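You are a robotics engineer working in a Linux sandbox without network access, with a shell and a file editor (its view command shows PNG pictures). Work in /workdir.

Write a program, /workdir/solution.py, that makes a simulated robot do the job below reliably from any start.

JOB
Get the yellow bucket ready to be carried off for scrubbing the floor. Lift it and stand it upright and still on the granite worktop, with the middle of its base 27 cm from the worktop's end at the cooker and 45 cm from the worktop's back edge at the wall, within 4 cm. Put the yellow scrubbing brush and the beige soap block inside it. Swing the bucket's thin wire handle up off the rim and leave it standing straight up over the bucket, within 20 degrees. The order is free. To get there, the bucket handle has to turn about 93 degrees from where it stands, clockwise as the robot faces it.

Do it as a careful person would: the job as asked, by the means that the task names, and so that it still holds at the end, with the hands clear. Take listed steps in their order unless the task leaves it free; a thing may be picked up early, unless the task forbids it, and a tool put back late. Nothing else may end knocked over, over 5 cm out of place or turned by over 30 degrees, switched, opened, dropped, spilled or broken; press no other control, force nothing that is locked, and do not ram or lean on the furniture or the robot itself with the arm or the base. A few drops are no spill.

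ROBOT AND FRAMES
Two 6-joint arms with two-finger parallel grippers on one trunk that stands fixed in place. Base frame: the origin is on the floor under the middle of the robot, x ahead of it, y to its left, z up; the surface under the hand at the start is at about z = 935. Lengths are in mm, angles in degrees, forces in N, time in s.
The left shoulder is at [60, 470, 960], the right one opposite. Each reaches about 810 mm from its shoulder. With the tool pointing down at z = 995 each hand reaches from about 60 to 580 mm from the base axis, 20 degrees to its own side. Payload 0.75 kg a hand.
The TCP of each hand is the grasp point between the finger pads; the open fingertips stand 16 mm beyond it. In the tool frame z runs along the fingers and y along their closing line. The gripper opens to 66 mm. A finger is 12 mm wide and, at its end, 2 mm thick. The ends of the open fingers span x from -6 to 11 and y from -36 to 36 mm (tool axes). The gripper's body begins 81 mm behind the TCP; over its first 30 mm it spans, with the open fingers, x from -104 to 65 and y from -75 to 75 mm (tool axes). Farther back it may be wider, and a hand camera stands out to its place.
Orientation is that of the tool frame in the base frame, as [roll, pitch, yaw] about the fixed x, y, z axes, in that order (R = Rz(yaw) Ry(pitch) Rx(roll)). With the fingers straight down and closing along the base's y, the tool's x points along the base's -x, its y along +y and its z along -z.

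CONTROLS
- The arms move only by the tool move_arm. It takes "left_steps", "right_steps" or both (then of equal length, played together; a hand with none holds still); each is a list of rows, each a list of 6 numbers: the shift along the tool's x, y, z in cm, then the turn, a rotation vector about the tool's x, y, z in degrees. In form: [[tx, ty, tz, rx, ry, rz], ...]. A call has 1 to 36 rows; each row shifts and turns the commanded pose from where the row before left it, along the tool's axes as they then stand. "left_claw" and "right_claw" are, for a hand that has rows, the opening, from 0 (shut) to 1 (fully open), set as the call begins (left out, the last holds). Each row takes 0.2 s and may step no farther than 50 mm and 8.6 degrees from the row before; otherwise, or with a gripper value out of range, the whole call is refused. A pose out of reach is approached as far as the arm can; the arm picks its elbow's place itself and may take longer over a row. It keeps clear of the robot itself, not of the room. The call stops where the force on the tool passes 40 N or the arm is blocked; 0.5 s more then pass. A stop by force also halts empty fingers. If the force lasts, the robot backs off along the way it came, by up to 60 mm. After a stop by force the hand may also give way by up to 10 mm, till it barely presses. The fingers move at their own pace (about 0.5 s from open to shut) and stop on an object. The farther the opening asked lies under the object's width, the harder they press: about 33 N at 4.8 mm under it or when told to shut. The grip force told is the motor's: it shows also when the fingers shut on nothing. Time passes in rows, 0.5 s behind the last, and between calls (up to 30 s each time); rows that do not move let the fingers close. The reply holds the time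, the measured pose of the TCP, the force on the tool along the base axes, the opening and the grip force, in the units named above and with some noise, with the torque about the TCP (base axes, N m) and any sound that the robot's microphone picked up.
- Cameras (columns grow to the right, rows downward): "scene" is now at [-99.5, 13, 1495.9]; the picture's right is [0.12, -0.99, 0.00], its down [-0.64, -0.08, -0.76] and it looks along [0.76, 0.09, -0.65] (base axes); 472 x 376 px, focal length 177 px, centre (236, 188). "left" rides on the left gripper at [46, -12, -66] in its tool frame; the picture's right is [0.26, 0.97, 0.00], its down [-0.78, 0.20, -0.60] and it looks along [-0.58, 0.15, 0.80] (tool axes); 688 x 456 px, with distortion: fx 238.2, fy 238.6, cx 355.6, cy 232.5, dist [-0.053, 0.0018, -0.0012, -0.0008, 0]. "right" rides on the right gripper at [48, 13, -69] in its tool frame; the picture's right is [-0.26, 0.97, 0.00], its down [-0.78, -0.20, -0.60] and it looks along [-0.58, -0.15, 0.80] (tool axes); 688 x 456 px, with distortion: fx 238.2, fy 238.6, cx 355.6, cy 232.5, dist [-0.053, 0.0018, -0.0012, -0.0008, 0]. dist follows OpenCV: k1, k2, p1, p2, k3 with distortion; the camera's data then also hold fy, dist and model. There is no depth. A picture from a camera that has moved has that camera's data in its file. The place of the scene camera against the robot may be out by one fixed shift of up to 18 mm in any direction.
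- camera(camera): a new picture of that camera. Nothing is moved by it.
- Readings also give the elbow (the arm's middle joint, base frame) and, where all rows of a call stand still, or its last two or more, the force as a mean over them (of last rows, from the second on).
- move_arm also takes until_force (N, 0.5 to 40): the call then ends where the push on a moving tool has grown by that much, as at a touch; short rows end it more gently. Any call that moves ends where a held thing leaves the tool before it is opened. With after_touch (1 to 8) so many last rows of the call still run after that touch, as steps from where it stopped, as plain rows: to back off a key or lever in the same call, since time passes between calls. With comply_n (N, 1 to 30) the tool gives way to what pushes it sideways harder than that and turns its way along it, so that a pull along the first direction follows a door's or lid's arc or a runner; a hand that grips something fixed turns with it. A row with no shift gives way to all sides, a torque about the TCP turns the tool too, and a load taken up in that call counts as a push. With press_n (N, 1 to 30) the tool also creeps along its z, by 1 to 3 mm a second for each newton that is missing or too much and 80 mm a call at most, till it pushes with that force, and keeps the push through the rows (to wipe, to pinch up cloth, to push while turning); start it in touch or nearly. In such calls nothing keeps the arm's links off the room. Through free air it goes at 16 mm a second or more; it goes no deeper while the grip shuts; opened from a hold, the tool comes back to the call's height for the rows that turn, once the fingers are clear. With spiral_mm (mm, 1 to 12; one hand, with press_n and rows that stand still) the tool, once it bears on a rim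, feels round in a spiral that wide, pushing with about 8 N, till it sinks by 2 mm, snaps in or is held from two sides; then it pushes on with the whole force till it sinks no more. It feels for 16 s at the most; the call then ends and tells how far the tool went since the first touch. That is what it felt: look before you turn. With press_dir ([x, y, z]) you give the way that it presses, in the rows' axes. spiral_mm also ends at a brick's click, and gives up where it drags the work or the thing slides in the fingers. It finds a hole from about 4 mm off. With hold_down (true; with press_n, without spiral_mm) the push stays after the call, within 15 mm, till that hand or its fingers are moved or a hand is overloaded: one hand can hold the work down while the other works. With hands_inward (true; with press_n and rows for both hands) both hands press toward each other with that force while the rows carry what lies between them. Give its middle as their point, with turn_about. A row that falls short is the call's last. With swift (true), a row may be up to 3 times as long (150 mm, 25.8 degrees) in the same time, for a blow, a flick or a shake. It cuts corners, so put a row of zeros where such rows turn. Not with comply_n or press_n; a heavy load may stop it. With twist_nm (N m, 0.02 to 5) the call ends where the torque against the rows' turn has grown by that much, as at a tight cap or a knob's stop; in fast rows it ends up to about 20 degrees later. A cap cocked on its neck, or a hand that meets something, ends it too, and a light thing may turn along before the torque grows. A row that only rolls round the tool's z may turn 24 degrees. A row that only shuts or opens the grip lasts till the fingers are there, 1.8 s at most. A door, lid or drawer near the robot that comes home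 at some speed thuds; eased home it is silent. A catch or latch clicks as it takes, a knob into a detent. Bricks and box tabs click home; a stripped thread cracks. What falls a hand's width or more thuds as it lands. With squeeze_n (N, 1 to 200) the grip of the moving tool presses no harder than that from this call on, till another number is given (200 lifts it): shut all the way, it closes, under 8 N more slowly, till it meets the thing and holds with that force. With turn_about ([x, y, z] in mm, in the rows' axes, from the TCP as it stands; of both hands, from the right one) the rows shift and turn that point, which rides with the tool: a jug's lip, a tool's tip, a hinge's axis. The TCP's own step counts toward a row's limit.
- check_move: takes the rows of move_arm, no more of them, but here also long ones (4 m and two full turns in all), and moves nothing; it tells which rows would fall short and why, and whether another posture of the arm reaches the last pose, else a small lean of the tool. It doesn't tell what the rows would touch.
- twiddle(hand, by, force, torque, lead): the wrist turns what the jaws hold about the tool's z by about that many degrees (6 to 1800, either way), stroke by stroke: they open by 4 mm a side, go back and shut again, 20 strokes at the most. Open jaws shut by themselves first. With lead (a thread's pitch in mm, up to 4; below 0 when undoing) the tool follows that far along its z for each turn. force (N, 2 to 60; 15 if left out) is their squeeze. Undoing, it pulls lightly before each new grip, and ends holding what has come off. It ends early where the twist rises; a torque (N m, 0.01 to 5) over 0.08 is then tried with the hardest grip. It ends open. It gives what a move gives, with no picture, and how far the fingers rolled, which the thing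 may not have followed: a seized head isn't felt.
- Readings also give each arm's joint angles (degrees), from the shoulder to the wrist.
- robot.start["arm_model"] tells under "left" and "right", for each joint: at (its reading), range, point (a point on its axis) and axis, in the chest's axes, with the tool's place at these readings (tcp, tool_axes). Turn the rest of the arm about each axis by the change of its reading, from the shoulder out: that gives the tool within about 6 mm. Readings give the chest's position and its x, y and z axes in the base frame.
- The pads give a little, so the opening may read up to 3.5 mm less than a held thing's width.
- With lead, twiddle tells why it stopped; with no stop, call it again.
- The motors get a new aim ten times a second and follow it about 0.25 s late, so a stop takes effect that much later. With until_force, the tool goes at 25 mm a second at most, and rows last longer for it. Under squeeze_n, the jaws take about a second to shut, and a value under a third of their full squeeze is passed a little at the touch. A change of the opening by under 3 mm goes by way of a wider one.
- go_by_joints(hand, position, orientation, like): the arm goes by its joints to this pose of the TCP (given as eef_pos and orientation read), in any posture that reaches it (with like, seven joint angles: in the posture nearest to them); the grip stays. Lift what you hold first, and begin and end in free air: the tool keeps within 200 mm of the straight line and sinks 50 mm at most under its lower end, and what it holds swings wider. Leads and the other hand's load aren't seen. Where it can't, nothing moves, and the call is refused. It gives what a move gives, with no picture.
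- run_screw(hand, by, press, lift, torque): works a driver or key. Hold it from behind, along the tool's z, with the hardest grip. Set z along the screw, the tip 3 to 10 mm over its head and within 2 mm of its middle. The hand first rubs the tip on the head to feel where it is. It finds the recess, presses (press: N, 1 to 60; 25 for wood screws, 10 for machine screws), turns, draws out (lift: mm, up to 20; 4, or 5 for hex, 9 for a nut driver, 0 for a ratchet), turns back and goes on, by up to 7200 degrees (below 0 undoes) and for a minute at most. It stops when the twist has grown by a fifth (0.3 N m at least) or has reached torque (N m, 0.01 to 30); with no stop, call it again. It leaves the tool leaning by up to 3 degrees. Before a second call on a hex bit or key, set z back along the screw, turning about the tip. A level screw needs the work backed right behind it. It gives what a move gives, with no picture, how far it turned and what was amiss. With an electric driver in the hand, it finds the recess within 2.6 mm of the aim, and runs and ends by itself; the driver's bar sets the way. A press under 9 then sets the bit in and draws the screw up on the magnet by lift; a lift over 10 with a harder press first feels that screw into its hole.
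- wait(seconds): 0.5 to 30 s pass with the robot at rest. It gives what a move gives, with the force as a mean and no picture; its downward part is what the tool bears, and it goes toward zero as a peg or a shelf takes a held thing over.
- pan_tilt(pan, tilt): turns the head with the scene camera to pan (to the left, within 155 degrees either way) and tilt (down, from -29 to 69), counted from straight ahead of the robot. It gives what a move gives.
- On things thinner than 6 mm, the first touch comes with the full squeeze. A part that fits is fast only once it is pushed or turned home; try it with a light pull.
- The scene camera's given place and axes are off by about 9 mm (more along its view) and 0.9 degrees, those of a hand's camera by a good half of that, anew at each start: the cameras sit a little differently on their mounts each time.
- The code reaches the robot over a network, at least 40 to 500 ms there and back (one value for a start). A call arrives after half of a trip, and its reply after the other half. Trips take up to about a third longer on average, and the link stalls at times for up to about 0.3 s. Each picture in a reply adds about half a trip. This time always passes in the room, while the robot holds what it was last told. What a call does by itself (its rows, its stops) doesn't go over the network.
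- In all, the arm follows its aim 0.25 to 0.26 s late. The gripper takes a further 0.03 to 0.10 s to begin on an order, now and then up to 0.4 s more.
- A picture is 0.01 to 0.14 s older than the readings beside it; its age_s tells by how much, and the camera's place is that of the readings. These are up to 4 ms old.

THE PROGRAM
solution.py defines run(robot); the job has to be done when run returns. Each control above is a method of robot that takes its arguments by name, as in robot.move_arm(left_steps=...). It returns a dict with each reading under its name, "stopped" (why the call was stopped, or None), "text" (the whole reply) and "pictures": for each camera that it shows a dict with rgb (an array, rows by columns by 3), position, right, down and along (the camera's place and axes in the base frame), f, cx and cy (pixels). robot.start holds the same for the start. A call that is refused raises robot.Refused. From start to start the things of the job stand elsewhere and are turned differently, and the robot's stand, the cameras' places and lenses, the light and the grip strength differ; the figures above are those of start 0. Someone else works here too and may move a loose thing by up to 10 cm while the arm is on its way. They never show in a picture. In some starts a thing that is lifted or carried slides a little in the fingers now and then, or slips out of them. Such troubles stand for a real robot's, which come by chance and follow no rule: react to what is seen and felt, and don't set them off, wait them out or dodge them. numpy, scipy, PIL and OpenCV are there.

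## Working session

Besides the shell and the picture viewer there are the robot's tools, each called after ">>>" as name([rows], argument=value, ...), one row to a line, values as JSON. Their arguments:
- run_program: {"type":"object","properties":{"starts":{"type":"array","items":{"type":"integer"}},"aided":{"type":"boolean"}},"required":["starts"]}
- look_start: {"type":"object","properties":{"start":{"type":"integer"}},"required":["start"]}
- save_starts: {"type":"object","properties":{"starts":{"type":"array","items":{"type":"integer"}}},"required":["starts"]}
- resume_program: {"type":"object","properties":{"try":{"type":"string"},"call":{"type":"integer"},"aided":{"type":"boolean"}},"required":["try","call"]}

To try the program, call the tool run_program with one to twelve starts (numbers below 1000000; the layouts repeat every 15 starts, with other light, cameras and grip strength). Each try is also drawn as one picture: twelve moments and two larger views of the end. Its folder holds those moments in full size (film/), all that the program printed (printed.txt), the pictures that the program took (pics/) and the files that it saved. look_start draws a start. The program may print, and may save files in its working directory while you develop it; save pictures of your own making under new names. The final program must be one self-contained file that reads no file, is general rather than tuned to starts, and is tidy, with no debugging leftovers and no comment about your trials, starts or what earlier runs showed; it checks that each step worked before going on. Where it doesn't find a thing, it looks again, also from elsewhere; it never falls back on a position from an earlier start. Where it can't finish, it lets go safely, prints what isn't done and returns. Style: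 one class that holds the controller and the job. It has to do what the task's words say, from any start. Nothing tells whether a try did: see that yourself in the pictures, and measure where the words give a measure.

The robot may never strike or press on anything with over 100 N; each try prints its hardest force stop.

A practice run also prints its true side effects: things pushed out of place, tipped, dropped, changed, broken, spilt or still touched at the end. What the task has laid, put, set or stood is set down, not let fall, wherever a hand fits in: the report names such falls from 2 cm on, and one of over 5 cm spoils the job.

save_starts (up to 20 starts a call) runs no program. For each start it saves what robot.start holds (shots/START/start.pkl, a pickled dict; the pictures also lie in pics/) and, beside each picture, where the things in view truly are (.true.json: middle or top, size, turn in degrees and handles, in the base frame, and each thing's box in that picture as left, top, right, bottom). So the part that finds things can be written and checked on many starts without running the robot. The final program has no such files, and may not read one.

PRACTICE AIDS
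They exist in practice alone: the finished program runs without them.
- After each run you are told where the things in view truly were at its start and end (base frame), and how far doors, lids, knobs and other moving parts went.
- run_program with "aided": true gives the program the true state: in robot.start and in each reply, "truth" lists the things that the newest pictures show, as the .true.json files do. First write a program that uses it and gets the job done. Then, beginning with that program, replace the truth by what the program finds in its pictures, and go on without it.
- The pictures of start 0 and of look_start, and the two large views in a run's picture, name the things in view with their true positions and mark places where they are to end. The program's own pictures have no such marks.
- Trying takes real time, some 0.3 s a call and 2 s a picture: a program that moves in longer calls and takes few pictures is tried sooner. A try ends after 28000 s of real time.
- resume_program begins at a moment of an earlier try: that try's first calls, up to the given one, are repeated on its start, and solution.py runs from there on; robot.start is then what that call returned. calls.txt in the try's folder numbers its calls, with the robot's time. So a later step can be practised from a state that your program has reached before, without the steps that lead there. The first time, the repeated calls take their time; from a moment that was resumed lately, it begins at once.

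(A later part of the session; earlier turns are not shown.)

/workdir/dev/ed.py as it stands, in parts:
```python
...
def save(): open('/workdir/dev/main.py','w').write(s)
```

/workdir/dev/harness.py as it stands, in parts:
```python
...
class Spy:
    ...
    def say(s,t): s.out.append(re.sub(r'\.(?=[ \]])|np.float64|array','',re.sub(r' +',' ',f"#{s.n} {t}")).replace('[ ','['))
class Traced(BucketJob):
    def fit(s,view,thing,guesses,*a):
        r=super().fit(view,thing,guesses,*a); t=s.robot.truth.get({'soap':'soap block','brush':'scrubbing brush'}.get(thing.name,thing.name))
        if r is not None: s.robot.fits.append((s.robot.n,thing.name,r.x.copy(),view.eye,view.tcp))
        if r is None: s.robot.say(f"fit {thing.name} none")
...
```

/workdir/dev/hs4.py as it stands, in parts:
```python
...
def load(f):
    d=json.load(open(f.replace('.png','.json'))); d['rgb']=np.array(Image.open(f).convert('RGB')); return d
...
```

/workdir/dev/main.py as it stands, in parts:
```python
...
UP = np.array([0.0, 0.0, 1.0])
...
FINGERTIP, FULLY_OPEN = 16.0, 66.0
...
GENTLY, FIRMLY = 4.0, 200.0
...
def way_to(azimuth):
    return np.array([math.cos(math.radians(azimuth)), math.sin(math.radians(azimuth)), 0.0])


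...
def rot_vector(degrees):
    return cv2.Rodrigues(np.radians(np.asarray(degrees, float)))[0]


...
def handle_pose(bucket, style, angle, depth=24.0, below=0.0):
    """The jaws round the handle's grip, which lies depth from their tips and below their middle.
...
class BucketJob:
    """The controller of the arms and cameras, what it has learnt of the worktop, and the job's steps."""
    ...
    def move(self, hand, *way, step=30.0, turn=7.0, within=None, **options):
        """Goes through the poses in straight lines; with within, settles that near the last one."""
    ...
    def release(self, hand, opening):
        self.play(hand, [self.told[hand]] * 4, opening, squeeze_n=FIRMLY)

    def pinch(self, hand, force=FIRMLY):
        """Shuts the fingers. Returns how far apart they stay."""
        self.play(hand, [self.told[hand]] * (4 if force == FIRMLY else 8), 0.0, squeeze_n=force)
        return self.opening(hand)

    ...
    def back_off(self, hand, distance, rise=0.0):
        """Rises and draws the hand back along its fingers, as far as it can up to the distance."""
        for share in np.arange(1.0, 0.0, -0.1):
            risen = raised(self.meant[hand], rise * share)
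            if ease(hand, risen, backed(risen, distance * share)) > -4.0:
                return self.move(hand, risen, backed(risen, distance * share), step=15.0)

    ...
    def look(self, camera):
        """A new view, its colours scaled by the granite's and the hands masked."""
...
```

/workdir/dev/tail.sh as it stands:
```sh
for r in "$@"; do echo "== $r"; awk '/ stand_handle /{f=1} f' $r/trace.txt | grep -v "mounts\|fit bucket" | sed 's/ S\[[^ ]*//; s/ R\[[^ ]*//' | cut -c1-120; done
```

>>> run_program(starts=[4501,3032,3036,3044], aided=true)

```text
start 4501: the program ran to its end; ended at 363 s after 207 calls; force stops 0; side effects: none; picture: runs/032_start4501/film.png
truly, at the start (base frame, mm): bucket middle [543.0, -84.0, 1055.0], turned -90.0 degrees; far worktop top [460.0, 170.0, 949.0], turned -90.0 degrees; scrubbing brush middle [543.0, 310.0, 991.0], turned -1.0 degrees; soap block middle [385.0, 255.0, 968.0], turned -176.0 degrees; bucket handle middle [437.0, -85.0, 1139.0], turned to 93.0 degrees (shut 93.0, open -93.0); front left burner knob middle [268.0, -473.0, 832.0], turned to 0.0 degrees (shut 0.0, open 180.0); back left burner knob middle [268.0, -545.0, 832.0], turned to 0.0 degrees (shut 0.0, open 180.0); oven dial middle [268.0, -340.0, 832.0], turned to 0.0 degrees (shut 0.0, open 240.0); cooker glass lid middle [492.0, -675.0, 940.0], turned to -0.0 degrees (shut 0.0, open 90.0); middle burner knob middle [268.0, -618.0, 832.0], turned to 0.0 degrees (shut 0.0, open 180.0); coffee cup middle [692.0, 636.0, 1196.0], turned 71.0 degrees
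truly, at the end (base frame, mm): bucket middle [439.0, 40.0, 1055.0], turned -95.0 degrees; far worktop top [460.0, 170.0, 949.0], turned -90.0 degrees; scrubbing brush middle [445.0, 42.0, 1032.0], turned -31.0 degrees; bucket handle middle [440.0, 40.0, 1251.0], turned to -0.5 degrees (shut 93.0, open -93.0); front left burner knob middle [268.0, -473.0, 832.0], turned to 0.0 degrees (shut 0.0, open 180.0); back left burner knob middle [268.0, -545.0, 832.0], turned to 0.0 degrees (shut 0.0, open 180.0); oven dial middle [268.0, -340.0, 832.0], turned to 0.0 degrees (shut 0.0, open 240.0); cooker glass lid middle [492.0, -675.0, 940.0], turned to -0.0 degrees (shut 0.0, open 90.0); middle burner knob middle [268.0, -618.0, 832.0], turned to 0.0 degrees (shut 0.0, open 180.0); coffee cup middle [692.0, 636.0, 1196.0], turned 71.0 degrees
truly, parts that move: bucket handle turns from 93 (shut) to -93 (open) degrees: 93 at the start, -93 to 93 on the way, -0.5 at the end; front left burner knob turns from 0 (shut) to 180 (open) degrees: 0 at the start, 0 to 0 on the way, 0 at the end; back left burner knob turns from 0 (shut) to 180 (open) degrees: 0 at the start, 0 to 0 on the way, 0 at the end; oven dial turns from 0 (shut) to 240 (open) degrees: 0 at the start, 0 to 0 on the way, 0 at the end; cooker glass lid turns from 0 (shut) to 90 (open) degrees: -0 at the start, -0 to -0 on the way, -0 at the end; middle burner knob turns from 0 (shut) to 180 (open) degrees: 0 at the start, 0 to 0 on the way, 0 at the end; top green drawer slides from 0 (shut) to 390 (open) mm: 0 at the start, 0 to 0 on the way, 0 at the end
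floor 270 [ 38. 135.]
floor 277 [ 62. 519.]
Trying again: the hand cannot get under the handle
Trying again: the hand cannot get under the handle
The bucket stands ready.
 B[439,40,1055]y-95t0 S[442,38,971]y-117t0 R[445,42,1032]y-31t0 H-0

start 3032: the program ran to its end; ended at 414 s after 280 calls; force stops 0; side effects: pail tipped; pail is still touched; pail was dropped, not set down; bucket was let fall 12 cm into its place; picture: runs/032_start3032/film.png
truly, at the start (base frame, mm): bucket middle [523.0, -45.0, 1055.0], turned -74.0 degrees; far worktop top [510.0, 170.0, 949.0], turned -90.0 degrees; scrubbing brush middle [579.0, 289.0, 991.0], turned -34.0 degrees; soap block middle [386.0, 355.0, 968.0], turned 180.0 degrees; bucket handle middle [421.0, -74.0, 1139.0], turned to 93.0 degrees (shut 93.0, open -93.0); front left burner knob middle [318.0, -473.0, 832.0], turned to 0.0 degrees (shut 0.0, open 180.0); back left burner knob middle [318.0, -545.0, 832.0], turned to 0.0 degrees (shut 0.0, open 180.0); oven dial middle [318.0, -340.0, 832.0], turned to 0.0 degrees (shut 0.0, open 240.0); middle burner knob middle [318.0, -618.0, 832.0], turned to 0.0 degrees (shut 0.0, open 180.0); cooker glass lid middle [542.0, -675.0, 940.0], turned to -0.0 degrees (shut 0.0, open 90.0); oven light button middle [323.0, -750.0, 850.0], slid to -0.0 (shut 0.0, open 3.0)
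truly, at the end (base frame, mm): bucket middle [203.0, 235.0, 923.0], turned -149.0 degrees; far worktop top [510.0, 170.0, 949.0], turned -90.0 degrees; scrubbing brush middle [165.0, 229.0, 867.0], turned -1.0 degrees; bucket handle middle [117.0, 340.0, 931.0], turned to 93.0 degrees (shut 93.0, open -93.0); front left burner knob middle [318.0, -473.0, 832.0], turned to 0.0 degrees (shut 0.0, open 180.0); back left burner knob middle [318.0, -545.0, 832.0], turned to 0.0 degrees (shut 0.0, open 180.0); oven dial middle [318.0, -340.0, 832.0], turned to 0.0 degrees (shut 0.0, open 240.0); middle burner knob middle [318.0, -618.0, 832.0], turned to 0.0 degrees (shut 0.0, open 180.0); cooker glass lid middle [542.0, -675.0, 940.0], turned to -0.0 degrees (shut 0.0, open 90.0); oven light button middle [323.0, -750.0, 850.0], slid to -0.0 (shut 0.0, open 3.0)
truly, parts that move: bucket handle turns from 93 (shut) to -93 (open) degrees: 93 at the start, -2.3 to 93 on the way, 93 at the end; front left burner knob turns from 0 (shut) to 180 (open) degrees: 0 at the start, 0 to 0 on the way, 0 at the end; back left burner knob turns from 0 (shut) to 180 (open) degrees: 0 at the start, 0 to 0 on the way, 0 at the end; oven dial turns from 0 (shut) to 240 (open) degrees: 0 at the start, 0 to 0 on the way, 0 at the end; middle burner knob turns from 0 (shut) to 180 (open) degrees: 0 at the start, 0 to 0 on the way, 0 at the end; cooker glass lid turns from 0 (shut) to 90 (open) degrees: -0 at the start, -0 to -0 on the way, -0 at the end; oven light button slides from 0 (shut) to 3 (open) mm: -0 at the start, -0 to -0 on the way, -0 at the end; top green drawer slides from 0 (shut) to 390 (open) mm: 0 at the start, 0 to 0 on the way, 0 at the end
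e seen
Trying again: the head does not see enough of the worktop
Looking again: the bucket is not to be seen
Looking again: the bucket is not to be seen
Looking again: the bucket is not to be seen
Looking again: the bucket is not to be seen
Trying again: the head does not see enough of the worktop
Looking again: the bucket is not to be seen
Looking again: the bucket is not to be seen
Looking again: the bucket is not to be seen
Looking again: the bucket is not to be seen
Trying again: the head does not see enough of the worktop
Looking again: the bucket is not to be seen
Looking again: the bucket is not to be seen
Looking again: the bucket is not to be seen
Looking again: the bucket is not to be seen
Trying again: the head does not see enough of the worktop
Looking again: the bucket is not to be seen
Looking again: the bucket is not to be seen
Looking again: the bucket is not to be seen
Looking again: the bucket is not to be seen
Trying again: the head does not see enough of the worktop
Looking again: the bucket is not to be seen
Looking again: the bucket is not to be seen
Looking again: the bucket is not to be seen
Looking again: the bucket is not to be seen
Trying again: the head does not see enough of the worktop
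Looking again: the bucket is not to be seen
Looking again: the bucket is not to be seen
Looking again: the bucket is not to be seen
Looking again: the bucket is not to be seen
Trying again: the head does not see enough of the worktop
Looking again: the bucket is not to be seen
Looking again: the bucket is not to be seen
Looking again: the bucket is not to be seen
Looking again: the bucket is not to be seen
Trying again: the head does not see enough of the worktop
Looking again: the bucket is not to be seen
Looking again: the bucket is not to be seen
Looking again: the bucket is not to be seen
Looking again: the bucket is not to be seen
Trying again: the head does not see enough of the worktop
Looking again: the bucket is not to be seen
Looking again: the bucket is not to be seen
Looking again: the bucket is not to be seen
Looking again: the bucket is not to be seen
Trying again: the head does not see enough of the worktop
Looking again: the bucket is not to be seen
Looking again: the bucket is not to be seen
Looking again: the bucket is not to be seen
Looking again: the bucket is not to be seen
Trying again: the head does not see enough of the worktop
The bucket stands ready.
 B[203,235,923]y-149t71 S[439,148,971]y138t0 R[165,229,867]y-1t97 H93

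start 3036: the program ran to its end; ended at 213 s after 118 calls; force stops 0; side effects: none; picture: runs/032_start3036/film.png
truly, at the start (base frame, mm): bucket middle [502.0, -136.0, 1055.0], turned 80.0 degrees; far worktop top [460.0, 120.0, 949.0], turned -90.0 degrees; scrubbing brush middle [571.0, 310.0, 991.0], turned -116.0 degrees; soap block middle [419.0, 319.0, 968.0], turned -143.0 degrees; bucket handle middle [607.0, -154.0, 1139.0], turned to 93.0 degrees (shut 93.0, open -93.0); front left burner knob middle [268.0, -523.0, 832.0], turned to 0.0 degrees (shut 0.0, open 180.0); oven dial middle [268.0, -390.0, 832.0], turned to 0.0 degrees (shut 0.0, open 240.0); back left burner knob middle [268.0, -595.0, 832.0], turned to 0.0 degrees (shut 0.0, open 180.0); middle burner knob middle [268.0, -668.0, 832.0], turned to 0.0 degrees (shut 0.0, open 180.0); cooker glass lid middle [492.0, -725.0, 940.0], turned to -0.0 degrees (shut 0.0, open 90.0); coffee cup middle [692.0, 586.0, 1196.0], turned 71.0 degrees; coffee cup middle [691.0, 619.0, 1051.0], turned 7.0 degrees; microwave time dial middle [621.0, 763.0, 1119.0], turned to -0.0 degrees (shut 0.0, open 330.0)
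truly, at the end (base frame, mm): bucket middle [454.0, 7.0, 1055.0], turned -179.0 degrees; far worktop top [460.0, 120.0, 949.0], turned -90.0 degrees; scrubbing brush middle [452.0, 8.0, 1032.0], turned 144.0 degrees; soap block middle [449.0, 7.0, 971.0], turned 143.0 degrees; bucket handle middle [453.0, 23.0, 1250.0], turned to 8.4 degrees (shut 93.0, open -93.0); front left burner knob middle [268.0, -523.0, 832.0], turned to 0.0 degrees (shut 0.0, open 180.0); oven dial middle [268.0, -390.0, 832.0], turned to 0.0 degrees (shut 0.0, open 240.0); back left burner knob middle [268.0, -595.0, 832.0], turned to 0.0 degrees (shut 0.0, open 180.0); middle burner knob middle [268.0, -668.0, 832.0], turned to 0.0 degrees (shut 0.0, open 180.0); cooker glass lid middle [492.0, -725.0, 940.0], turned to -0.0 degrees (shut 0.0, open 90.0); coffee cup middle [692.0, 586.0, 1196.0], turned 71.0 degrees; coffee cup middle [691.0, 619.0, 1051.0], turned 7.0 degrees; microwave time dial middle [621.0, 763.0, 1119.0], turned to -0.0 degrees (shut 0.0, open 330.0)
truly, parts that move: bucket handle turns from 93 (shut) to -93 (open) degrees: 93 at the start, 1.3 to 93 on the way, 8.4 at the end; front left burner knob turns from 0 (shut) to 180 (open) degrees: 0 at the start, 0 to 0 on the way, 0 at the end; oven dial turns from 0 (shut) to 240 (open) degrees: 0 at the start, 0 to 0 on the way, 0 at the end; back left burner knob turns from 0 (shut) to 180 (open) degrees: 0 at the start, 0 to 0 on the way, 0 at the end; middle burner knob turns from 0 (shut) to 180 (open) degrees: 0 at the start, 0 to 0 on the way, 0 at the end; cooker glass lid turns from 0 (shut) to 90 (open) degrees: -0 at the start, -0 to -0 on the way, -0 at the end; microwave time dial turns from 0 (shut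) to 330 (open) degrees: -0 at the start, -0 to -0 on the way, -0 at the end; top green drawer slides from 0 (shut) to 390 (open) mm: 0 at the start, 0 to 0 on the way, 0 at the end
Trying again: stopped in row 5 (left hand): the held thing left the tool; the commanded pose is now the measured one
floor 216 [33. 86.]
floor 220 [ 76. 620.]
The bucket stands ready.
 B[454,7,1055]y-179t0 S[449,7,971]y143t0 R[452,8,1032]y144t0 H8

start 3044: the program ran to its end; ended at 303 s after 172 calls; force stops 1, the hardest at 53 N; side effects: none; picture: runs/032_start3044/film.png
truly, at the start (base frame, mm): bucket middle [480.0, -69.0, 1055.0], turned 90.0 degrees; far worktop top [510.0, 220.0, 949.0], turned -90.0 degrees; scrubbing brush middle [530.0, 324.0, 991.0], turned 20.0 degrees; soap block middle [392.0, 309.0, 968.0], turned 84.0 degrees; back left burner knob middle [318.0, -495.0, 832.0], turned to 0.0 degrees (shut 0.0, open 180.0); front left burner knob middle [318.0, -423.0, 832.0], turned to 0.0 degrees (shut 0.0, open 180.0); middle burner knob middle [318.0, -568.0, 832.0], turned to 0.0 degrees (shut 0.0, open 180.0); cooker glass lid middle [542.0, -625.0, 940.0], turned to -0.0 degrees (shut 0.0, open 90.0); oven dial middle [318.0, -290.0, 832.0], turned to 0.0 degrees (shut 0.0, open 240.0); oven light button middle [323.0, -700.0, 850.0], slid to -0.0 (shut 0.0, open 3.0)
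truly, at the end (base frame, mm): bucket middle [506.0, 95.0, 1055.0], turned -158.0 degrees; far worktop top [510.0, 220.0, 949.0], turned -90.0 degrees; scrubbing brush middle [505.0, 99.0, 1032.0], turned -38.0 degrees; bucket handle middle [506.0, 94.0, 1251.0], turned to -0.6 degrees (shut 93.0, open -93.0); back left burner knob middle [318.0, -495.0, 832.0], turned to 0.0 degrees (shut 0.0, open 180.0); front left burner knob middle [318.0, -423.0, 832.0], turned to 0.0 degrees (shut 0.0, open 180.0); middle burner knob middle [318.0, -568.0, 832.0], turned to 0.0 degrees (shut 0.0, open 180.0); cooker glass lid middle [542.0, -625.0, 940.0], turned to -0.0 degrees (shut 0.0, open 90.0); oven dial middle [318.0, -290.0, 832.0], turned to 0.0 degrees (shut 0.0, open 240.0); oven light button middle [323.0, -700.0, 850.0], slid to -0.0 (shut 0.0, open 3.0)
truly, parts that move: back left burner knob turns from 0 (shut) to 180 (open) degrees: 0 at the start, 0 to 0 on the way, 0 at the end; front left burner knob turns from 0 (shut) to 180 (open) degrees: 0 at the start, 0 to 0 on the way, 0 at the end; middle burner knob turns from 0 (shut) to 180 (open) degrees: 0 at the start, 0 to 0 on the way, 0 at the end; cooker glass lid turns from 0 (shut) to 90 (open) degrees: -0 at the start, -0 to -0 on the way, -0 at the end; oven dial turns from 0 (shut) to 240 (open) degrees: 0 at the start, 0 to 0 on the way, 0 at the end; oven light button slides from 0 (shut) to 3 (open) mm: -0 at the start, -0 to -0 on the way, -0 at the end; bucket handle turns from 93 (shut) to -93 (open) degrees: 93 at the start, -3 to 93 on the way, -0.6 at the end; top green drawer slides from 0 (shut) to 390 (open) mm: 0 at the start, 0 to 0 on the way, 0 at the end
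Trying again: the soap is not where it was
Trying again: stopped in row 4 (left hand): the force on the tool passed its limit at 53 N (the readings are from after the stop); the commanded pose is now the measured one
floor 325 [31. 99.]
floor 332 [ 56. 464.]
The bucket stands ready.
 B[506,95,1055]y-158t0 S[498,101,971]y144t0 R[505,99,1032]y-38t0 H-1
```

```bash
cd /workdir/runs; bash ../dev/tail.sh 032_start3032 | head -34; bash ../dev/tail.sh 032_start4501 | head -30;  bash ../dev/tail.sh 032_start3044 | head -30
```

```text
== 032_start3032
#109 stand_handle [(0, 1)]
#111 l4 [369 161 1218] e=[0 0 -2] w=66.0 H56
#112 l2 [368 159 1220] e=[-0 -2 -1] w=66.0 H55
#113 l2 [368 159 1220] e=[-0 -1 -1] w=66.0 
#114 l8 [368 161 1220] e=[-1 0 -1] w=13.5 H42
#115 l9 [406 152 1242] e=[1 2 -4] w=13.5 B[446,142,1055]y-104t0 H20
#116 l9 [450 140 1250] e=[1 1 -4] w=13.2 B[452,137,1056]y-109t1 H2
#117 haul []
#118 l4 [450 140 1250] e=[2 1 -4] w=12.9 B[453,137,1056]y-109t1 H1
#119 l4 [451 138 1280] e=[3 -0 -9] w=12.9 B[455,136,1086]y-109t2 H-1
#120 l9 [500 50 1279] e=[3 -2 -11] w=12.9 B[503,50,1083]y-107t3 H-2
#121 l2 [501 47 1265] e=[4 -6 -17] w=12.9 B[502,48,1069]y-108t2
#122 l8 [501 47 1266] e=[4 -5 -17] w=13.2 B[501,45,1070]y-108t2
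#123 l6 [501 46 1250] e=[-0 -1 -4] w=13.2 B[506,41,1055]y-108t0 H5
#125 l1 [488 51 1247] e=[1 -0 -3] w=13.2 H12
#126 l4 [487 51 1246] e=[-0 0 -3] w=66.0 H38
#127 l10 [368 82 1266] e=[2 -3 -7] w=66.0 B[399,67,1055]y-115t0 H19
#128 l36 [301 469 1159] e=[1 -0 1] w=66.0 B[203,236,923]y-149t71 H93
#136 TROUBLE in survey: the head does not see enough of the worktop
#144 TROUBLE in survey: the head does not see enough of the worktop
#152 TROUBLE in survey: the head does not see enough of the worktop
#160 TROUBLE in survey: the head does not see enough of the worktop
#168 TROUBLE in survey: the head does not see enough of the worktop
#176 TROUBLE in survey: the head does not see enough of the worktop
#184 TROUBLE in survey: the head does not see enough of the worktop
#192 TROUBLE in survey: the head does not see enough of the worktop
#200 TROUBLE in survey: the head does not see enough of the worktop
#208 TROUBLE in survey: the head does not see enough of the worktop
#216 TROUBLE in survey: the head does not see enough of the worktop
#224 TROUBLE in survey: the head does not see enough of the worktop
#232 TROUBLE in survey: the head does not see enough of the worktop
#240 TROUBLE in survey: the head does not see enough of the worktop
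#248 TROUBLE in survey: the head does not see enough of the worktop
== 032_start4501
#89 stand_handle [(0, 1)]
#91 l4 [311 77 1229] e=[-3 0 -0] w=65.7 H60
#92 l2 [313 76 1227] e=[-1 -1 -2] w=65.7 
#93 l2 [313 76 1228] e=[-1 -1 -1] w=65.7 
#94 l8 [314 76 1230] e=[0 -1 1] w=12.6 H45
#95 l9 [347 59 1254] e=[-1 -0 -1] w=12.0 B[387,52,1055]y-120t0 H24
#96 l9 [387 39 1264] e=[-1 -0 1] w=10.8 B[386,55,1055]y-122t0 H2
#97 haul []
#98 l4 [388 39 1264] e=[-0 -0 1] w=10.1
#99 l4 [390 39 1288] e=[3 -1 -9] w=10.1 B[389,53,1081]y-122t2 H-1
#100 l9 [452 34 1289] e=[3 0 -9] w=10.1 B[452,48,1083]y-122t2
#101 l2 [454 33 1284] e=[4 -1 -7] w=10.1 B[452,48,1078]y-122t1 H-0
#102 l8 [454 33 1281] e=[5 -0 -10] w=10.7 B[452,48,1075]y-121t1
#103 l6 [455 32 1262] e=[1 -2 0] w=10.7 B[456,45,1056]y-122t1 H3
#105 l1 [444 37 1260] e=[3 -3 -2] w=10.5 B[455,45,1055]y-122t0 H9
#106 l4 [442 40 1265] e=[0 0 3] w=66.0 B[454,45,1055]y-122t0 H35
#107 l10 [330 97 1270] e=[4 0 1] w=66.0 B[361,103,1055]y-111t0 H34
#108 l27 [303 469 1159] e=[3 -2 1] w=66.0 B[328,334,1055]y-144t0 H-93
#109 goal [444 44] bucket [323 321] handle [-30 17] up False
#109 finish []
#109 TROUBLE in plan_swing: the hand cannot get under the handle
#109 TROUBLE in finish: the hand cannot get under the handle
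#110 goal [444 43] bucket [323 321] handle [-33 4] up False
#110 carry_by_rim []
#110 plan_rim_carry -> ('left', [20, -25, 1, 0], 120)
#111 l18 [415 386 1232] e=[1 0 5] w=56.0 B[324,338,1055]y-147t0
#113 l5 [422 399 1192] e=[3 1 3] w=56.0
#114 l2 [420 398 1189] e=[0 0 -0] w=56.0 
#115 plan_rim_carry -> ('left', [20, -25, 1, 0], 120)
== 032_start3044
#124 stand_handle [(0, -1)]
#126 l2 [422 178 1220] e=[1 0 -0] w=66.0 H58
#127 l8 [422 180 1220] e=[1 2 -1] w=16.2 B[446,99,1055]y-164t0 H45
#128 l9 [433 141 1243] e=[0 -0 -3] w=15.4 H24
#129 l9 [446 98 1253] e=[-0 -1 -1] w=13.7 B[446,98,1055]y-163t0 H3
#130 haul []
#131 l4 [446 97 1253] e=[0 -1 -1] w=12.8
#132 l4 [448 97 1279] e=[2 -2 -10] w=12.8 B[444,94,1082]y-164t2 H0
#133 l5 [504 103 1280] e=[4 0 -9] w=12.8 B[500,101,1083]y-164t2 H-0
#134 l2 [507 102 1268] e=[8 -1 -14] w=12.8 B[502,100,1072]y-163t2
#135 l8 [507 102 1268] e=[8 -0 -14] w=13.3 B[503,101,1072]y-163t2
#136 l6 [507 102 1253] e=[-0 -0 -1] w=13.3 B[506,98,1056]y-163t1 H5
#138 l1 [503 114 1251] e=[0 -2 -1] w=13.2 B[505,100,1056]y-164t1 H10
#139 l4 [502 117 1252] e=[-1 1 -0] w=66.0 B[504,99,1055]y-165t0 H37
#140 l10 [466 237 1264] e=[2 -0 -3] w=66.0 B[482,191,1055]y-159t0 H29
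#141 l15 [303 469 1160] e=[3 -1 1] w=66.0 B[481,193,1055]y-158t0 H93
#142 goal [500 107] bucket [478 194] handle [108 2] up False
#142 finish []
#142 plan_swing -> (0, -1)
#143 l10 [425 367 1215] e=[3 1 2] w=66.0 
#145 l4 [431 339 1185] e=[3 1 2] w=66.0 
#146 l2 [430 338 1180] e=[2 -1 -3] w=66.0 
#147 l2 [430 338 1182] e=[1 0 -1] w=66.0 
#149 l4 [438 309 1154] e=[1 1 -1] w=66.0 
#151 grip -> [472 194 951 111 -2 -1]
#152 l6 [437 294 1162] e=[1 3 -2] w=66.0 
#153 l2 [437 291 1164] e=[1 -0 -0] w=66.0 B[481,192,1055]y-158t0 H91
#154 l13 [446 270 1230] e=[3 -0 0] w=66.0 H54
#154 stand_handle [(0, -1)]
```

```bash
cd /workdir/runs; grep -n -B12 -A6 "passed its limit" 032_start3044/trace.txt | head -40 | cut -c1-170
```

```text
64-#44 goal [502 105] bucket [447 103] handle [109 4] up False
65-#44 stow ['soap']
66-#45 l19 [404 143 1220] e=[0 -2 -1] w=65.5 
67-#46 fit bucket hand q0.87 err=[3 6 -3] yaw 4 tilt [-3 -1]
68-#48 l18 [353 382 1134] e=[1 -1 0] w=65.5 
69-#49 fit soap hand q0.80 err=[-1 1 -1] yaw -1 tilt [-3 -1]
70-#49 plan_pick -> ((263.9), 15, 0)
71-#50 l15 [392 394 1054] e=[2 -0 1] w=65.5 
72-#51 fit soap hand q0.67 err=[-0 -2 -2] yaw -0 tilt [-3 -1]
73-#52 l5 [392 382 1007] e=[2 0 -1] w=65.5 
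74-#53 l2 [391 382 1006] e=[1 0 -2] w=65.5 
75-#54 fit soap hand q0.72 err=[2 -2 -2] yaw -3 tilt [-3 -2]
76:#55 l4 [393 383 1002] e=[2 7 28] w=65.5 stopped in row 4 (left hand): the force on the tool passed its limit a
77-#56 l4 [393 383 1003] e=[0 0 0] w=65.5 
78-#57 l7 [398 400 1083] e=[2 0 3] w=65.5 
79:#57 TROUBLE in stow: stopped in row 4 (left hand): the force on the tool passed its limit at 53 N (the readings are from after the stop); the commanded pose is now the
80-#58 l16 [303 471 1158] e=[3 1 0] w=65.5 
81-#59 fit bucket scene q0.93 err=[3 5 -0] yaw 3 tilt [0 -0]
82-#59 fit soap scene q0.80 err=[2 -2 0] yaw 0 tilt [-0 0]
83-#59 fit brush scene q0.95 err=[-6 -3 -0] yaw 0 tilt [0 -0]
84-#59 goal [502 107] bucket [448 104] handle [108 3] up False
85-#59 stow ['soap']
```

```bash
cd /workdir/runs; sed -n 86,102p 032_start3044/trace.txt | cut -c1-150; tail -1 032_start3044/trace.txt; python - <<'EOF'
import pickle, numpy as np
from PIL import Image
log=pickle.load(open('032_start3044/log.pkl','rb'))
W=Image.new('RGB',(2*688,456))
for c,i in enumerate((54,56)):
    n,k,rep=log[i]; print(i,n,list(rep['pictures']),[ (t['centre'],t['yaw']) for t in rep.get('truth') or [] if 'soap' in t['name']])
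    if 'left' in rep['pictures']: W.paste(Image.fromarray(np.asarray(rep['pictures']['left']['rgb'],np.uint8)),(c*688,0))
for i in (52,53,55): print(i,log[i][2]['left_eef_pos'],log[i][2]['left_orientation'],np.round(log[i][1]['left_steps'],2).tolist())
W.save('/tmp/m.png')
EOF
```

```text
#60 l19 [404 144 1223] e=[-0 -2 2] w=65.5 
#61 fit bucket hand q0.84 err=[2 6 -3] yaw 4 tilt [-3 -1]
#63 l18 [356 386 1135] e=[3 2 1] w=65.5 
#64 fit soap hand q0.77 err=[-2 1 -1] yaw -1 tilt [-3 -1]
#64 plan_pick -> ((264.0), 15, 0)
#65 l15 [392 394 1053] e=[2 -0 -0] w=65.5 
#66 fit soap hand q0.67 err=[0 -2 -2] yaw -0 tilt [-3 -1]
#67 l5 [392 383 1009] e=[2 1 1] w=65.5 
#68 l2 [391 382 1006] e=[1 0 -2] w=65.5 
#69 fit soap hand q0.73 err=[3 -2 -3] yaw -3 tilt [-2 -3]
#70 l4 [391 375 972] e=[0 -1 -1] w=65.5 S[389,375,968]y85t0
#71 fit soap hand q0.83 err=[0 -1 -2] yaw -1 tilt [-2 -2]
#72 l4 [391 374 971] e=[0 -1 -2] w=51.9 S[392,374,968]y84t0
#73 l5 [392 375 1022] e=[2 -0 -2] w=51.9 S[392,374,1019]y84t1
#74 l30 [442 111 1234] e=[2 -0 -1] w=51.9 S[437,108,1236]y136t25
#75 fit bucket scene q0.94 err=[3 5 0] yaw 3 tilt [0 0]
#76 l4 [440 112 1194] e=[2 -1 3] w=51.9 S[435,108,1194]y136t16
#172 mounts [(([-4., -1., -6]), 0.67), (([-9., -1., 5]), 0.64)]
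54 camera ['left'] [([388.0, 375.0, 968.0], 85.0)]
56 move_arm [] [([388.0, 375.0, 968.0], 85.0)]
52 [391.8, 382.3, 1006.6] [-178.5, 12.1, 85.2] [[-0.37, 0.15, 0.22, 0.36, -0.41, -0.96], [0.12, -0.2, 1.61, 0.48, 0.02, -0.21], [0.0, -0.01, 1.12, -0.0, 0.01, -0.0], [0.0, -0.01, 1.12, -0.0, 0.01, 0.4], [0.0, -0.01, 1.12, -0.0, 0.01, -0.0]]
53 [390.9, 382.2, 1006.4] [-178.5, 12.1, 84.9] [[-0.04, -0.34, -1.03, -1.2, -0.08, 0.09], [0.0, 0.0, 0.0, -0.0, -0.0, -0.0]]
55 [392.6, 382.6, 1002.4] [-179.0, 12.4, 82.8] [[0.17, 0.92, 0.46, 2.39, -0.08, 2.18], [-0.05, -0.28, 1.69, 0.54, 0.03, 0.06], [0.0, -0.01, 1.17, 0.0, 0.01, -0.0], [0.0, -0.01, 1.16, 0.0, 0.01, -0.0]]
```

View /tmp/m.png

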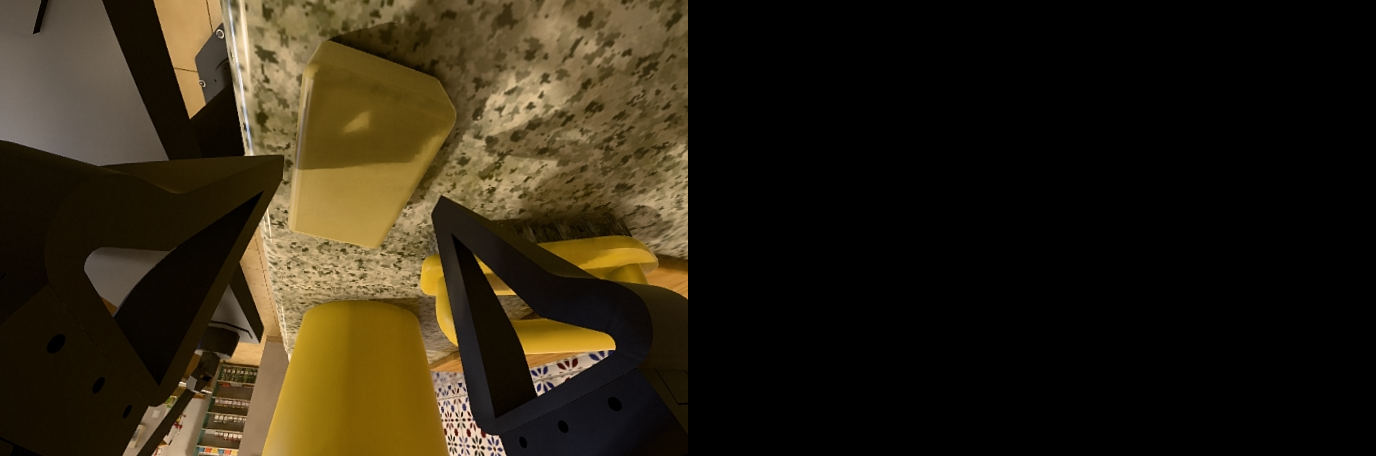

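```bash
cd /workdir/dev; cat > cen.py <<'EOF'
import pickle, glob, numpy as np, os, sys
from scipy.spatial.transform import Rotation
rows=[]
for r in sorted(glob.glob('../runs/0*')):
    if not os.path.exists(r+'/fits.pkl') or int(r[8:11])<int(sys.argv[1]): continue
    log=pickle.load(open(r+'/log.pkl','rb')); fits=pickle.load(open(r+'/fits.pkl','rb')); S=None; hist=[]
    for i,(n,k,rep) in enumerate(log):
        before=S
        for t in rep.get('truth') or []:
            if t['name']=='soap block': S=np.array(t['centre'])
        hist.append(S)
        if n=='move_arm' and k.get('left_claw')==0.0 and 45<rep['left_gripper_width']<60 and rep['left_eef_pos'][2]<990:
            y=Rotation.from_euler('xyz',rep['left_orientation'],degrees=True).as_matrix()[:,1]; y=y*[1,1,0]; y/=np.linalg.norm(y)
            f=[q for q in fits if q[1]=='soap' and i-12<q[0]<i and np.linalg.norm(q[3]-q[4])>1][-3:]
            S0=hist[f[0][0]]; off=(S-np.array(rep['left_eef_pos']))@y   # true minus read
            goal=S0@y-off                                               # where the hand should read
            tcp=np.array(log[i-2][2]['left_eef_pos'])@y if 'left_eef_pos' in log[i-2][2] else np.nan
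            rows.append([*(q[2][:3]@y-goal for q in f),tcp-goal]); print(r[8:],np.round(rows[-1],1),end=' | ')
a=np.array([r for r in rows if len(r)==4]); a=a[np.abs(a).max(1)<12]
print('\n',len(a),'mean',a.mean(0).round(1),'sd',a.std(0).round(1),'max',np.abs(a).max(0).round(1),'avg of two: sd',a[:,:2].mean(1).std().round(1),'motion',(a[:,3]-a[:,1]).mean().round(1),(a[:,3]-a[:,1]).std().round(1))
EOF
python cen.py 19
```

```text
019_start11 [-0.6  0.2  1.3  1. ] | 019_start12 [-1.5  0.1  1.  -0.1] | 019_start13 [-1.2 -0.6 -0.2 -1.1] | 019_start13 [-0.3  0.2  0.6  0.6] | 019_start14 [-1.7 -2.  -1.5 -1.8] | 019_start5 [0.8 0.4 0.1 0.6] | 019_start9 [0.7 0.6 0.7 0.4] | 020_start1005 [1.1 0.3 0.3 0.3] | 020_start1021 [ 0.2  0.3 -0.4 -0.1] | 020_start1037 [-3.  -0.6  0.8  0. ] | 020_start1053 [ 0.2 -0.1  0.7  0.1] | 020_start1069 [0.3 0.7 1.2 0.4] | 020_start1087 [-1.4 -1.5 -1.4 -0.9] | 020_start1103 [ 0.9  0.1 -0.  -0.1] | 020_start1122 [-1.   0.2  0.9 -0.7] | 021_start4 [ 0.2 -0.4 -0.1  1. ] | 021_start9 [0.  0.1 0.1 0.8] | 025_start2 [-3.6 -1.4  0.6 -2. ] | 025_start2017 [-0.2  0.1  0.2  1.5] | 025_start2056 [1.4 0.1 0.2 0.1] | 025_start3000 [3.2 1.3 0.6 2.9] | 025_start3001 [1.8 1.4 1.1 2. ] | 025_start3003 [1.1 0.7 1.1 0.7] | 025_start3006 [-0.1  0.8  1.2  0.5] | 026_start3015 [ 1.6  0.3 -0.   0.1] | 026_start3016 [ 0.5 -0.3 -1.  -0.6] | 026_start3017 [-2.  -0.5  0.7  0.1] | 032_start3032 [-2.7 -0.8  0.4  1.1] | 032_start3036 [ 0.1 -0.6 -0.7 -0.1] | 032_start3036 [-1.5 -0.7 -0.6 -1.5] | 032_start3044 [1.2 3.6 2.4 4.2] | 032_start4501 [2.2 0.8 0.9 1. ] | 
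 32 mean [-0.1  0.1  0.3  0.3] sd [1.5 1.  0.8 1.2] max [3.6 3.6 2.4 4.2] avg of two: sd 1.2 motion 0.3 0.7
```

```bash
cd /workdir/dev; cat > force_ajar.py <<'EOF'

def _steps(s, tag, ws):
    s.robot.say('STEPS '+tag); s.look("left")
    for w in ws:
        s.release("left", w); s.look("left")
def _leave(s):
    side = way_to(s.bucket.x[3]); axis = way_to(s.bucket.x[3] + 90.0)
    s.n_leave = getattr(s, "n_leave", 0) + 1
    _steps(s, 'stand', (20.0, 26.0, 32.0))
    if s.n_leave == 1:
        s.pinch("left", GENTLY)
        s.move("left", (s.meant["left"][0] + 24.0 * side - 2.0 * UP, s.meant["left"][1]), step=8.0)
        _steps(s, 'lean', (20.0, 26.0, 32.0))
        place, axes = s.meant["left"]
        for back, down, pitch in ((25, 9, 4), (45, 24, 9), (60, 42, 15)):
            s.move("left", (place + back * side - down * UP, rot_vector(-pitch * axis) @ axes), step=8.0)
        s.back_off("left", 80.0)
    else:
        s.release("left", FULLY_OPEN); s.back_off("left", 80.0)
BucketJob.leave_handle = _leave
EOF
python - <<'EOF'
import numpy as np
from main import *
b=np.array([0,0,949,140.,0,0]); p=handle_pose(b,(0,1),0.); print(p[1][:,2].round(2), (rot_vector(-15*way_to(230))@p[1])[:,2].round(2), handle_pose(b,(0,1),45.)[1][:,2].round(2))
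EOF
cat main.py harness.py force_ajar.py > ../solution.py; python -m py_compile ../solution.py && echo ok
```

```text
[ 0.75 -0.63 -0.17] [ 0.69 -0.58 -0.42] [ 0.69 -0.58 -0.42]
ok
```

>>> run_program(starts=[3032,3044,3046,3051], aided=true)

```text
start 3032: the program ran to its end; ended at 476 s after 249 calls; force stops 0; side effects: none; picture: runs/033_start3032/film.png
truly, at the start (base frame, mm): bucket middle [523.0, -45.0, 1055.0], turned -74.0 degrees; far worktop top [510.0, 170.0, 949.0], turned -90.0 degrees; scrubbing brush middle [579.0, 289.0, 991.0], turned -34.0 degrees; soap block middle [386.0, 355.0, 968.0], turned 180.0 degrees; bucket handle middle [421.0, -74.0, 1139.0], turned to 93.0 degrees (shut 93.0, open -93.0); front left burner knob middle [318.0, -473.0, 832.0], turned to 0.0 degrees (shut 0.0, open 180.0); back left burner knob middle [318.0, -545.0, 832.0], turned to 0.0 degrees (shut 0.0, open 180.0); oven dial middle [318.0, -340.0, 832.0], turned to 0.0 degrees (shut 0.0, open 240.0); middle burner knob middle [318.0, -618.0, 832.0], turned to 0.0 degrees (shut 0.0, open 180.0); cooker glass lid middle [542.0, -675.0, 940.0], turned to -0.0 degrees (shut 0.0, open 90.0); oven light button middle [323.0, -750.0, 850.0], slid to -0.0 (shut 0.0, open 3.0)
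truly, at the end (base frame, mm): bucket middle [508.0, 43.0, 1055.0], turned -121.0 degrees; far worktop top [510.0, 170.0, 949.0], turned -90.0 degrees; scrubbing brush middle [503.0, 44.0, 1032.0], turned -53.0 degrees; soap block middle [501.0, 48.0, 971.0], turned 128.0 degrees; bucket handle middle [505.0, 45.0, 1251.0], turned to 1.8 degrees (shut 93.0, open -93.0); front left burner knob middle [318.0, -473.0, 832.0], turned to 0.0 degrees (shut 0.0, open 180.0); back left burner knob middle [318.0, -545.0, 832.0], turned to 0.0 degrees (shut 0.0, open 180.0); oven dial middle [318.0, -340.0, 832.0], turned to 0.0 degrees (shut 0.0, open 240.0); middle burner knob middle [318.0, -618.0, 832.0], turned to 0.0 degrees (shut 0.0, open 180.0); cooker glass lid middle [542.0, -675.0, 940.0], turned to -0.0 degrees (shut 0.0, open 90.0); oven light button middle [323.0, -750.0, 850.0], slid to -0.0 (shut 0.0, open 3.0)
truly, parts that move: bucket handle turns from 93 (shut) to -93 (open) degrees: 93 at the start, -4.5 to 93 on the way, 1.8 at the end; front left burner knob turns from 0 (shut) to 180 (open) degrees: 0 at the start, 0 to 0 on the way, 0 at the end; back left burner knob turns from 0 (shut) to 180 (open) degrees: 0 at the start, 0 to 0 on the way, 0 at the end; oven dial turns from 0 (shut) to 240 (open) degrees: 0 at the start, 0 to 0 on the way, 0 at the end; middle burner knob turns from 0 (shut) to 180 (open) degrees: 0 at the start, 0 to 0 on the way, 0 at the end; cooker glass lid turns from 0 (shut) to 90 (open) degrees: -0 at the start, -0 to -0 on the way, -0 at the end; oven light button slides from 0 (shut) to 3 (open) mm: -0 at the start, -0 to -0 on the way, -0 at the end; top green drawer slides from 0 (shut) to 390 (open) mm: 0 at the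 start, 0 to 0 on the way, 0 at the end
Trying again: stopped in row 1 (left hand): the held thing left the tool; the commanded pose is now the measured one
Trying again: the bucket has been moved
floor 291 [ 30. 102.]
floor 303 [ 61. 499.]
The bucket stands ready.
 B[508,43,1055]y-121t0 S[501,48,971]y128t0 R[503,44,1032]y-53t0 H2

start 3044: the program ran to its end; ended at 286 s after 168 calls; force stops 0; side effects: none; picture: runs/033_start3044/film.png
truly, at the start (base frame, mm): bucket middle [480.0, -69.0, 1055.0], turned 90.0 degrees; far worktop top [510.0, 220.0, 949.0], turned -90.0 degrees; scrubbing brush middle [530.0, 324.0, 991.0], turned 20.0 degrees; soap block middle [392.0, 309.0, 968.0], turned 84.0 degrees; back left burner knob middle [318.0, -495.0, 832.0], turned to 0.0 degrees (shut 0.0, open 180.0); front left burner knob middle [318.0, -423.0, 832.0], turned to 0.0 degrees (shut 0.0, open 180.0); middle burner knob middle [318.0, -568.0, 832.0], turned to 0.0 degrees (shut 0.0, open 180.0); cooker glass lid middle [542.0, -625.0, 940.0], turned to -0.0 degrees (shut 0.0, open 90.0); oven dial middle [318.0, -290.0, 832.0], turned to 0.0 degrees (shut 0.0, open 240.0); oven light button middle [323.0, -700.0, 850.0], slid to -0.0 (shut 0.0, open 3.0)
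truly, at the end (base frame, mm): bucket middle [507.0, 95.0, 1055.0], turned -170.0 degrees; far worktop top [510.0, 220.0, 949.0], turned -90.0 degrees; scrubbing brush middle [507.0, 101.0, 1032.0], turned -42.0 degrees; bucket handle middle [507.0, 94.0, 1251.0], turned to -0.9 degrees (shut 93.0, open -93.0); back left burner knob middle [318.0, -495.0, 832.0], turned to 0.0 degrees (shut 0.0, open 180.0); front left burner knob middle [318.0, -423.0, 832.0], turned to 0.0 degrees (shut 0.0, open 180.0); middle burner knob middle [318.0, -568.0, 832.0], turned to 0.0 degrees (shut 0.0, open 180.0); cooker glass lid middle [542.0, -625.0, 940.0], turned to -0.0 degrees (shut 0.0, open 90.0); oven dial middle [318.0, -290.0, 832.0], turned to 0.0 degrees (shut 0.0, open 240.0); oven light button middle [323.0, -700.0, 850.0], slid to -0.0 (shut 0.0, open 3.0)
truly, parts that move: back left burner knob turns from 0 (shut) to 180 (open) degrees: 0 at the start, 0 to 0 on the way, 0 at the end; front left burner knob turns from 0 (shut) to 180 (open) degrees: 0 at the start, 0 to 0 on the way, 0 at the end; middle burner knob turns from 0 (shut) to 180 (open) degrees: 0 at the start, 0 to 0 on the way, 0 at the end; cooker glass lid turns from 0 (shut) to 90 (open) degrees: -0 at the start, -0 to -0 on the way, -0 at the end; oven dial turns from 0 (shut) to 240 (open) degrees: 0 at the start, 0 to 0 on the way, 0 at the end; oven light button slides from 0 (shut) to 3 (open) mm: -0 at the start, -0 to -0 on the way, -0 at the end; bucket handle turns from 93 (shut) to -93 (open) degrees: 93 at the start, -3.5 to 93 on the way, -0.9 at the end; top green drawer slides from 0 (shut) to 390 (open) mm: 0 at the start, 0 to 0 on the way, 0 at the end
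Trying again: the bucket has been moved
floor 333 [ 32. 108.]
floor 333 [ 55. 459.]
The bucket stands ready.
 B[507,95,1055]y-170t0 S[502,100,971]y-42t0 R[507,101,1032]y-42t0 H-1

start 3046: the program ran to its end; ended at 325 s after 152 calls; force stops 0; side effects: none; picture: runs/033_start3046/film.png
truly, at the start (base frame, mm): bucket middle [543.0, -84.0, 1055.0], turned -90.0 degrees; far worktop top [460.0, 170.0, 949.0], turned -90.0 degrees; scrubbing brush middle [543.0, 310.0, 991.0], turned -1.0 degrees; soap block middle [385.0, 255.0, 968.0], turned -176.0 degrees; bucket handle middle [437.0, -85.0, 1139.0], turned to 93.0 degrees (shut 93.0, open -93.0); front left burner knob middle [268.0, -473.0, 832.0], turned to 0.0 degrees (shut 0.0, open 180.0); back left burner knob middle [268.0, -545.0, 832.0], turned to 0.0 degrees (shut 0.0, open 180.0); oven dial middle [268.0, -340.0, 832.0], turned to 0.0 degrees (shut 0.0, open 240.0); cooker glass lid middle [492.0, -675.0, 940.0], turned to -0.0 degrees (shut 0.0, open 90.0); middle burner knob middle [268.0, -618.0, 832.0], turned to 0.0 degrees (shut 0.0, open 180.0); coffee cup middle [692.0, 636.0, 1196.0], turned 71.0 degrees
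truly, at the end (base frame, mm): bucket middle [451.0, 43.0, 1055.0], turned -122.0 degrees; far worktop top [460.0, 170.0, 949.0], turned -90.0 degrees; scrubbing brush middle [457.0, 46.0, 1032.0], turned -56.0 degrees; bucket handle middle [451.0, 43.0, 1251.0], turned to 0.2 degrees (shut 93.0, open -93.0); front left burner knob middle [268.0, -473.0, 832.0], turned to 0.0 degrees (shut 0.0, open 180.0); back left burner knob middle [268.0, -545.0, 832.0], turned to 0.0 degrees (shut 0.0, open 180.0); oven dial middle [268.0, -340.0, 832.0], turned to 0.0 degrees (shut 0.0, open 240.0); cooker glass lid middle [492.0, -675.0, 940.0], turned to -0.0 degrees (shut 0.0, open 90.0); middle burner knob middle [268.0, -618.0, 832.0], turned to 0.0 degrees (shut 0.0, open 180.0); coffee cup middle [692.0, 636.0, 1196.0], turned 71.0 degrees
truly, parts that move: bucket handle turns from 93 (shut) to -93 (open) degrees: 93 at the start, -0.7 to 93 on the way, 0.2 at the end; front left burner knob turns from 0 (shut) to 180 (open) degrees: 0 at the start, 0 to 0 on the way, 0 at the end; back left burner knob turns from 0 (shut) to 180 (open) degrees: 0 at the start, 0 to 0 on the way, 0 at the end; oven dial turns from 0 (shut) to 240 (open) degrees: 0 at the start, 0 to 0 on the way, 0 at the end; cooker glass lid turns from 0 (shut) to 90 (open) degrees: -0 at the start, -0 to -0 on the way, -0 at the end; middle burner knob turns from 0 (shut) to 180 (open) degrees: 0 at the start, 0 to 0 on the way, 0 at the end; top green drawer slides from 0 (shut) to 390 (open) mm: 0 at the start, 0 to 0 on the way, 0 at the end
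floor 254 [ 38. 112.]
floor 259 [ 64. 533.]
The bucket stands ready.
 B[451,43,1055]y-122t0 S[447,52,971]y124t0 R[457,46,1032]y-56t0 H0

start 3051: the program ran to its end; ended at 252 s after 151 calls; force stops 0; side effects: none; picture: runs/033_start3051/film.png
truly, at the start (base frame, mm): bucket middle [502.0, -136.0, 1055.0], turned 80.0 degrees; far worktop top [460.0, 120.0, 949.0], turned -90.0 degrees; scrubbing brush middle [571.0, 310.0, 991.0], turned -116.0 degrees; soap block middle [419.0, 319.0, 968.0], turned -143.0 degrees; front left burner knob middle [268.0, -523.0, 832.0], turned to 0.0 degrees (shut 0.0, open 180.0); oven dial middle [268.0, -390.0, 832.0], turned to 0.0 degrees (shut 0.0, open 240.0); back left burner knob middle [268.0, -595.0, 832.0], turned to 0.0 degrees (shut 0.0, open 180.0); middle burner knob middle [268.0, -668.0, 832.0], turned to 0.0 degrees (shut 0.0, open 180.0); cooker glass lid middle [492.0, -725.0, 940.0], turned to -0.0 degrees (shut 0.0, open 90.0); coffee cup middle [692.0, 586.0, 1196.0], turned 71.0 degrees; coffee cup middle [691.0, 619.0, 1051.0], turned 7.0 degrees; microwave time dial middle [621.0, 763.0, 1119.0], turned to -0.0 degrees (shut 0.0, open 330.0)
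truly, at the end (base frame, mm): bucket middle [454.0, -1.0, 1055.0], turned -171.0 degrees; far worktop top [460.0, 120.0, 949.0], turned -90.0 degrees; scrubbing brush middle [450.0, -1.0, 1032.0], turned 151.0 degrees; bucket handle middle [455.0, -5.0, 1251.0], turned to -2.0 degrees (shut 93.0, open -93.0); front left burner knob middle [268.0, -523.0, 832.0], turned to 0.0 degrees (shut 0.0, open 180.0); oven dial middle [268.0, -390.0, 832.0], turned to 0.0 degrees (shut 0.0, open 240.0); back left burner knob middle [268.0, -595.0, 832.0], turned to 0.0 degrees (shut 0.0, open 180.0); middle burner knob middle [268.0, -668.0, 832.0], turned to 0.0 degrees (shut 0.0, open 180.0); cooker glass lid middle [492.0, -725.0, 940.0], turned to -0.0 degrees (shut 0.0, open 90.0); coffee cup middle [692.0, 586.0, 1196.0], turned 71.0 degrees; coffee cup middle [691.0, 619.0, 1051.0], turned 7.0 degrees
truly, parts that move: front left burner knob turns from 0 (shut) to 180 (open) degrees: 0 at the start, 0 to 0 on the way, 0 at the end; oven dial turns from 0 (shut) to 240 (open) degrees: 0 at the start, 0 to 0 on the way, 0 at the end; back left burner knob turns from 0 (shut) to 180 (open) degrees: 0 at the start, 0 to 0 on the way, 0 at the end; middle burner knob turns from 0 (shut) to 180 (open) degrees: 0 at the start, 0 to 0 on the way, 0 at the end; cooker glass lid turns from 0 (shut) to 90 (open) degrees: -0 at the start, -0 to -0 on the way, -0 at the end; microwave time dial turns from 0 (shut) to 330 (open) degrees: -0 at the start, -0 to -0 on the way, -0 at the end; bucket handle turns from 93 (shut) to -93 (open) degrees: 93 at the start, -2.1 to 93 on the way, -2 at the end; top green drawer slides from 0 (shut) to 390 (open) mm: 0 at the start, 0 to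 0 on the way, 0 at the end
floor 277 [ 35. 105.]
floor 292 [ 67. 546.]
The bucket stands ready.
 B[454,-1,1055]y-171t0 S[450,1,971]y152t0 R[450,-1,1032]y151t0 H-2
```

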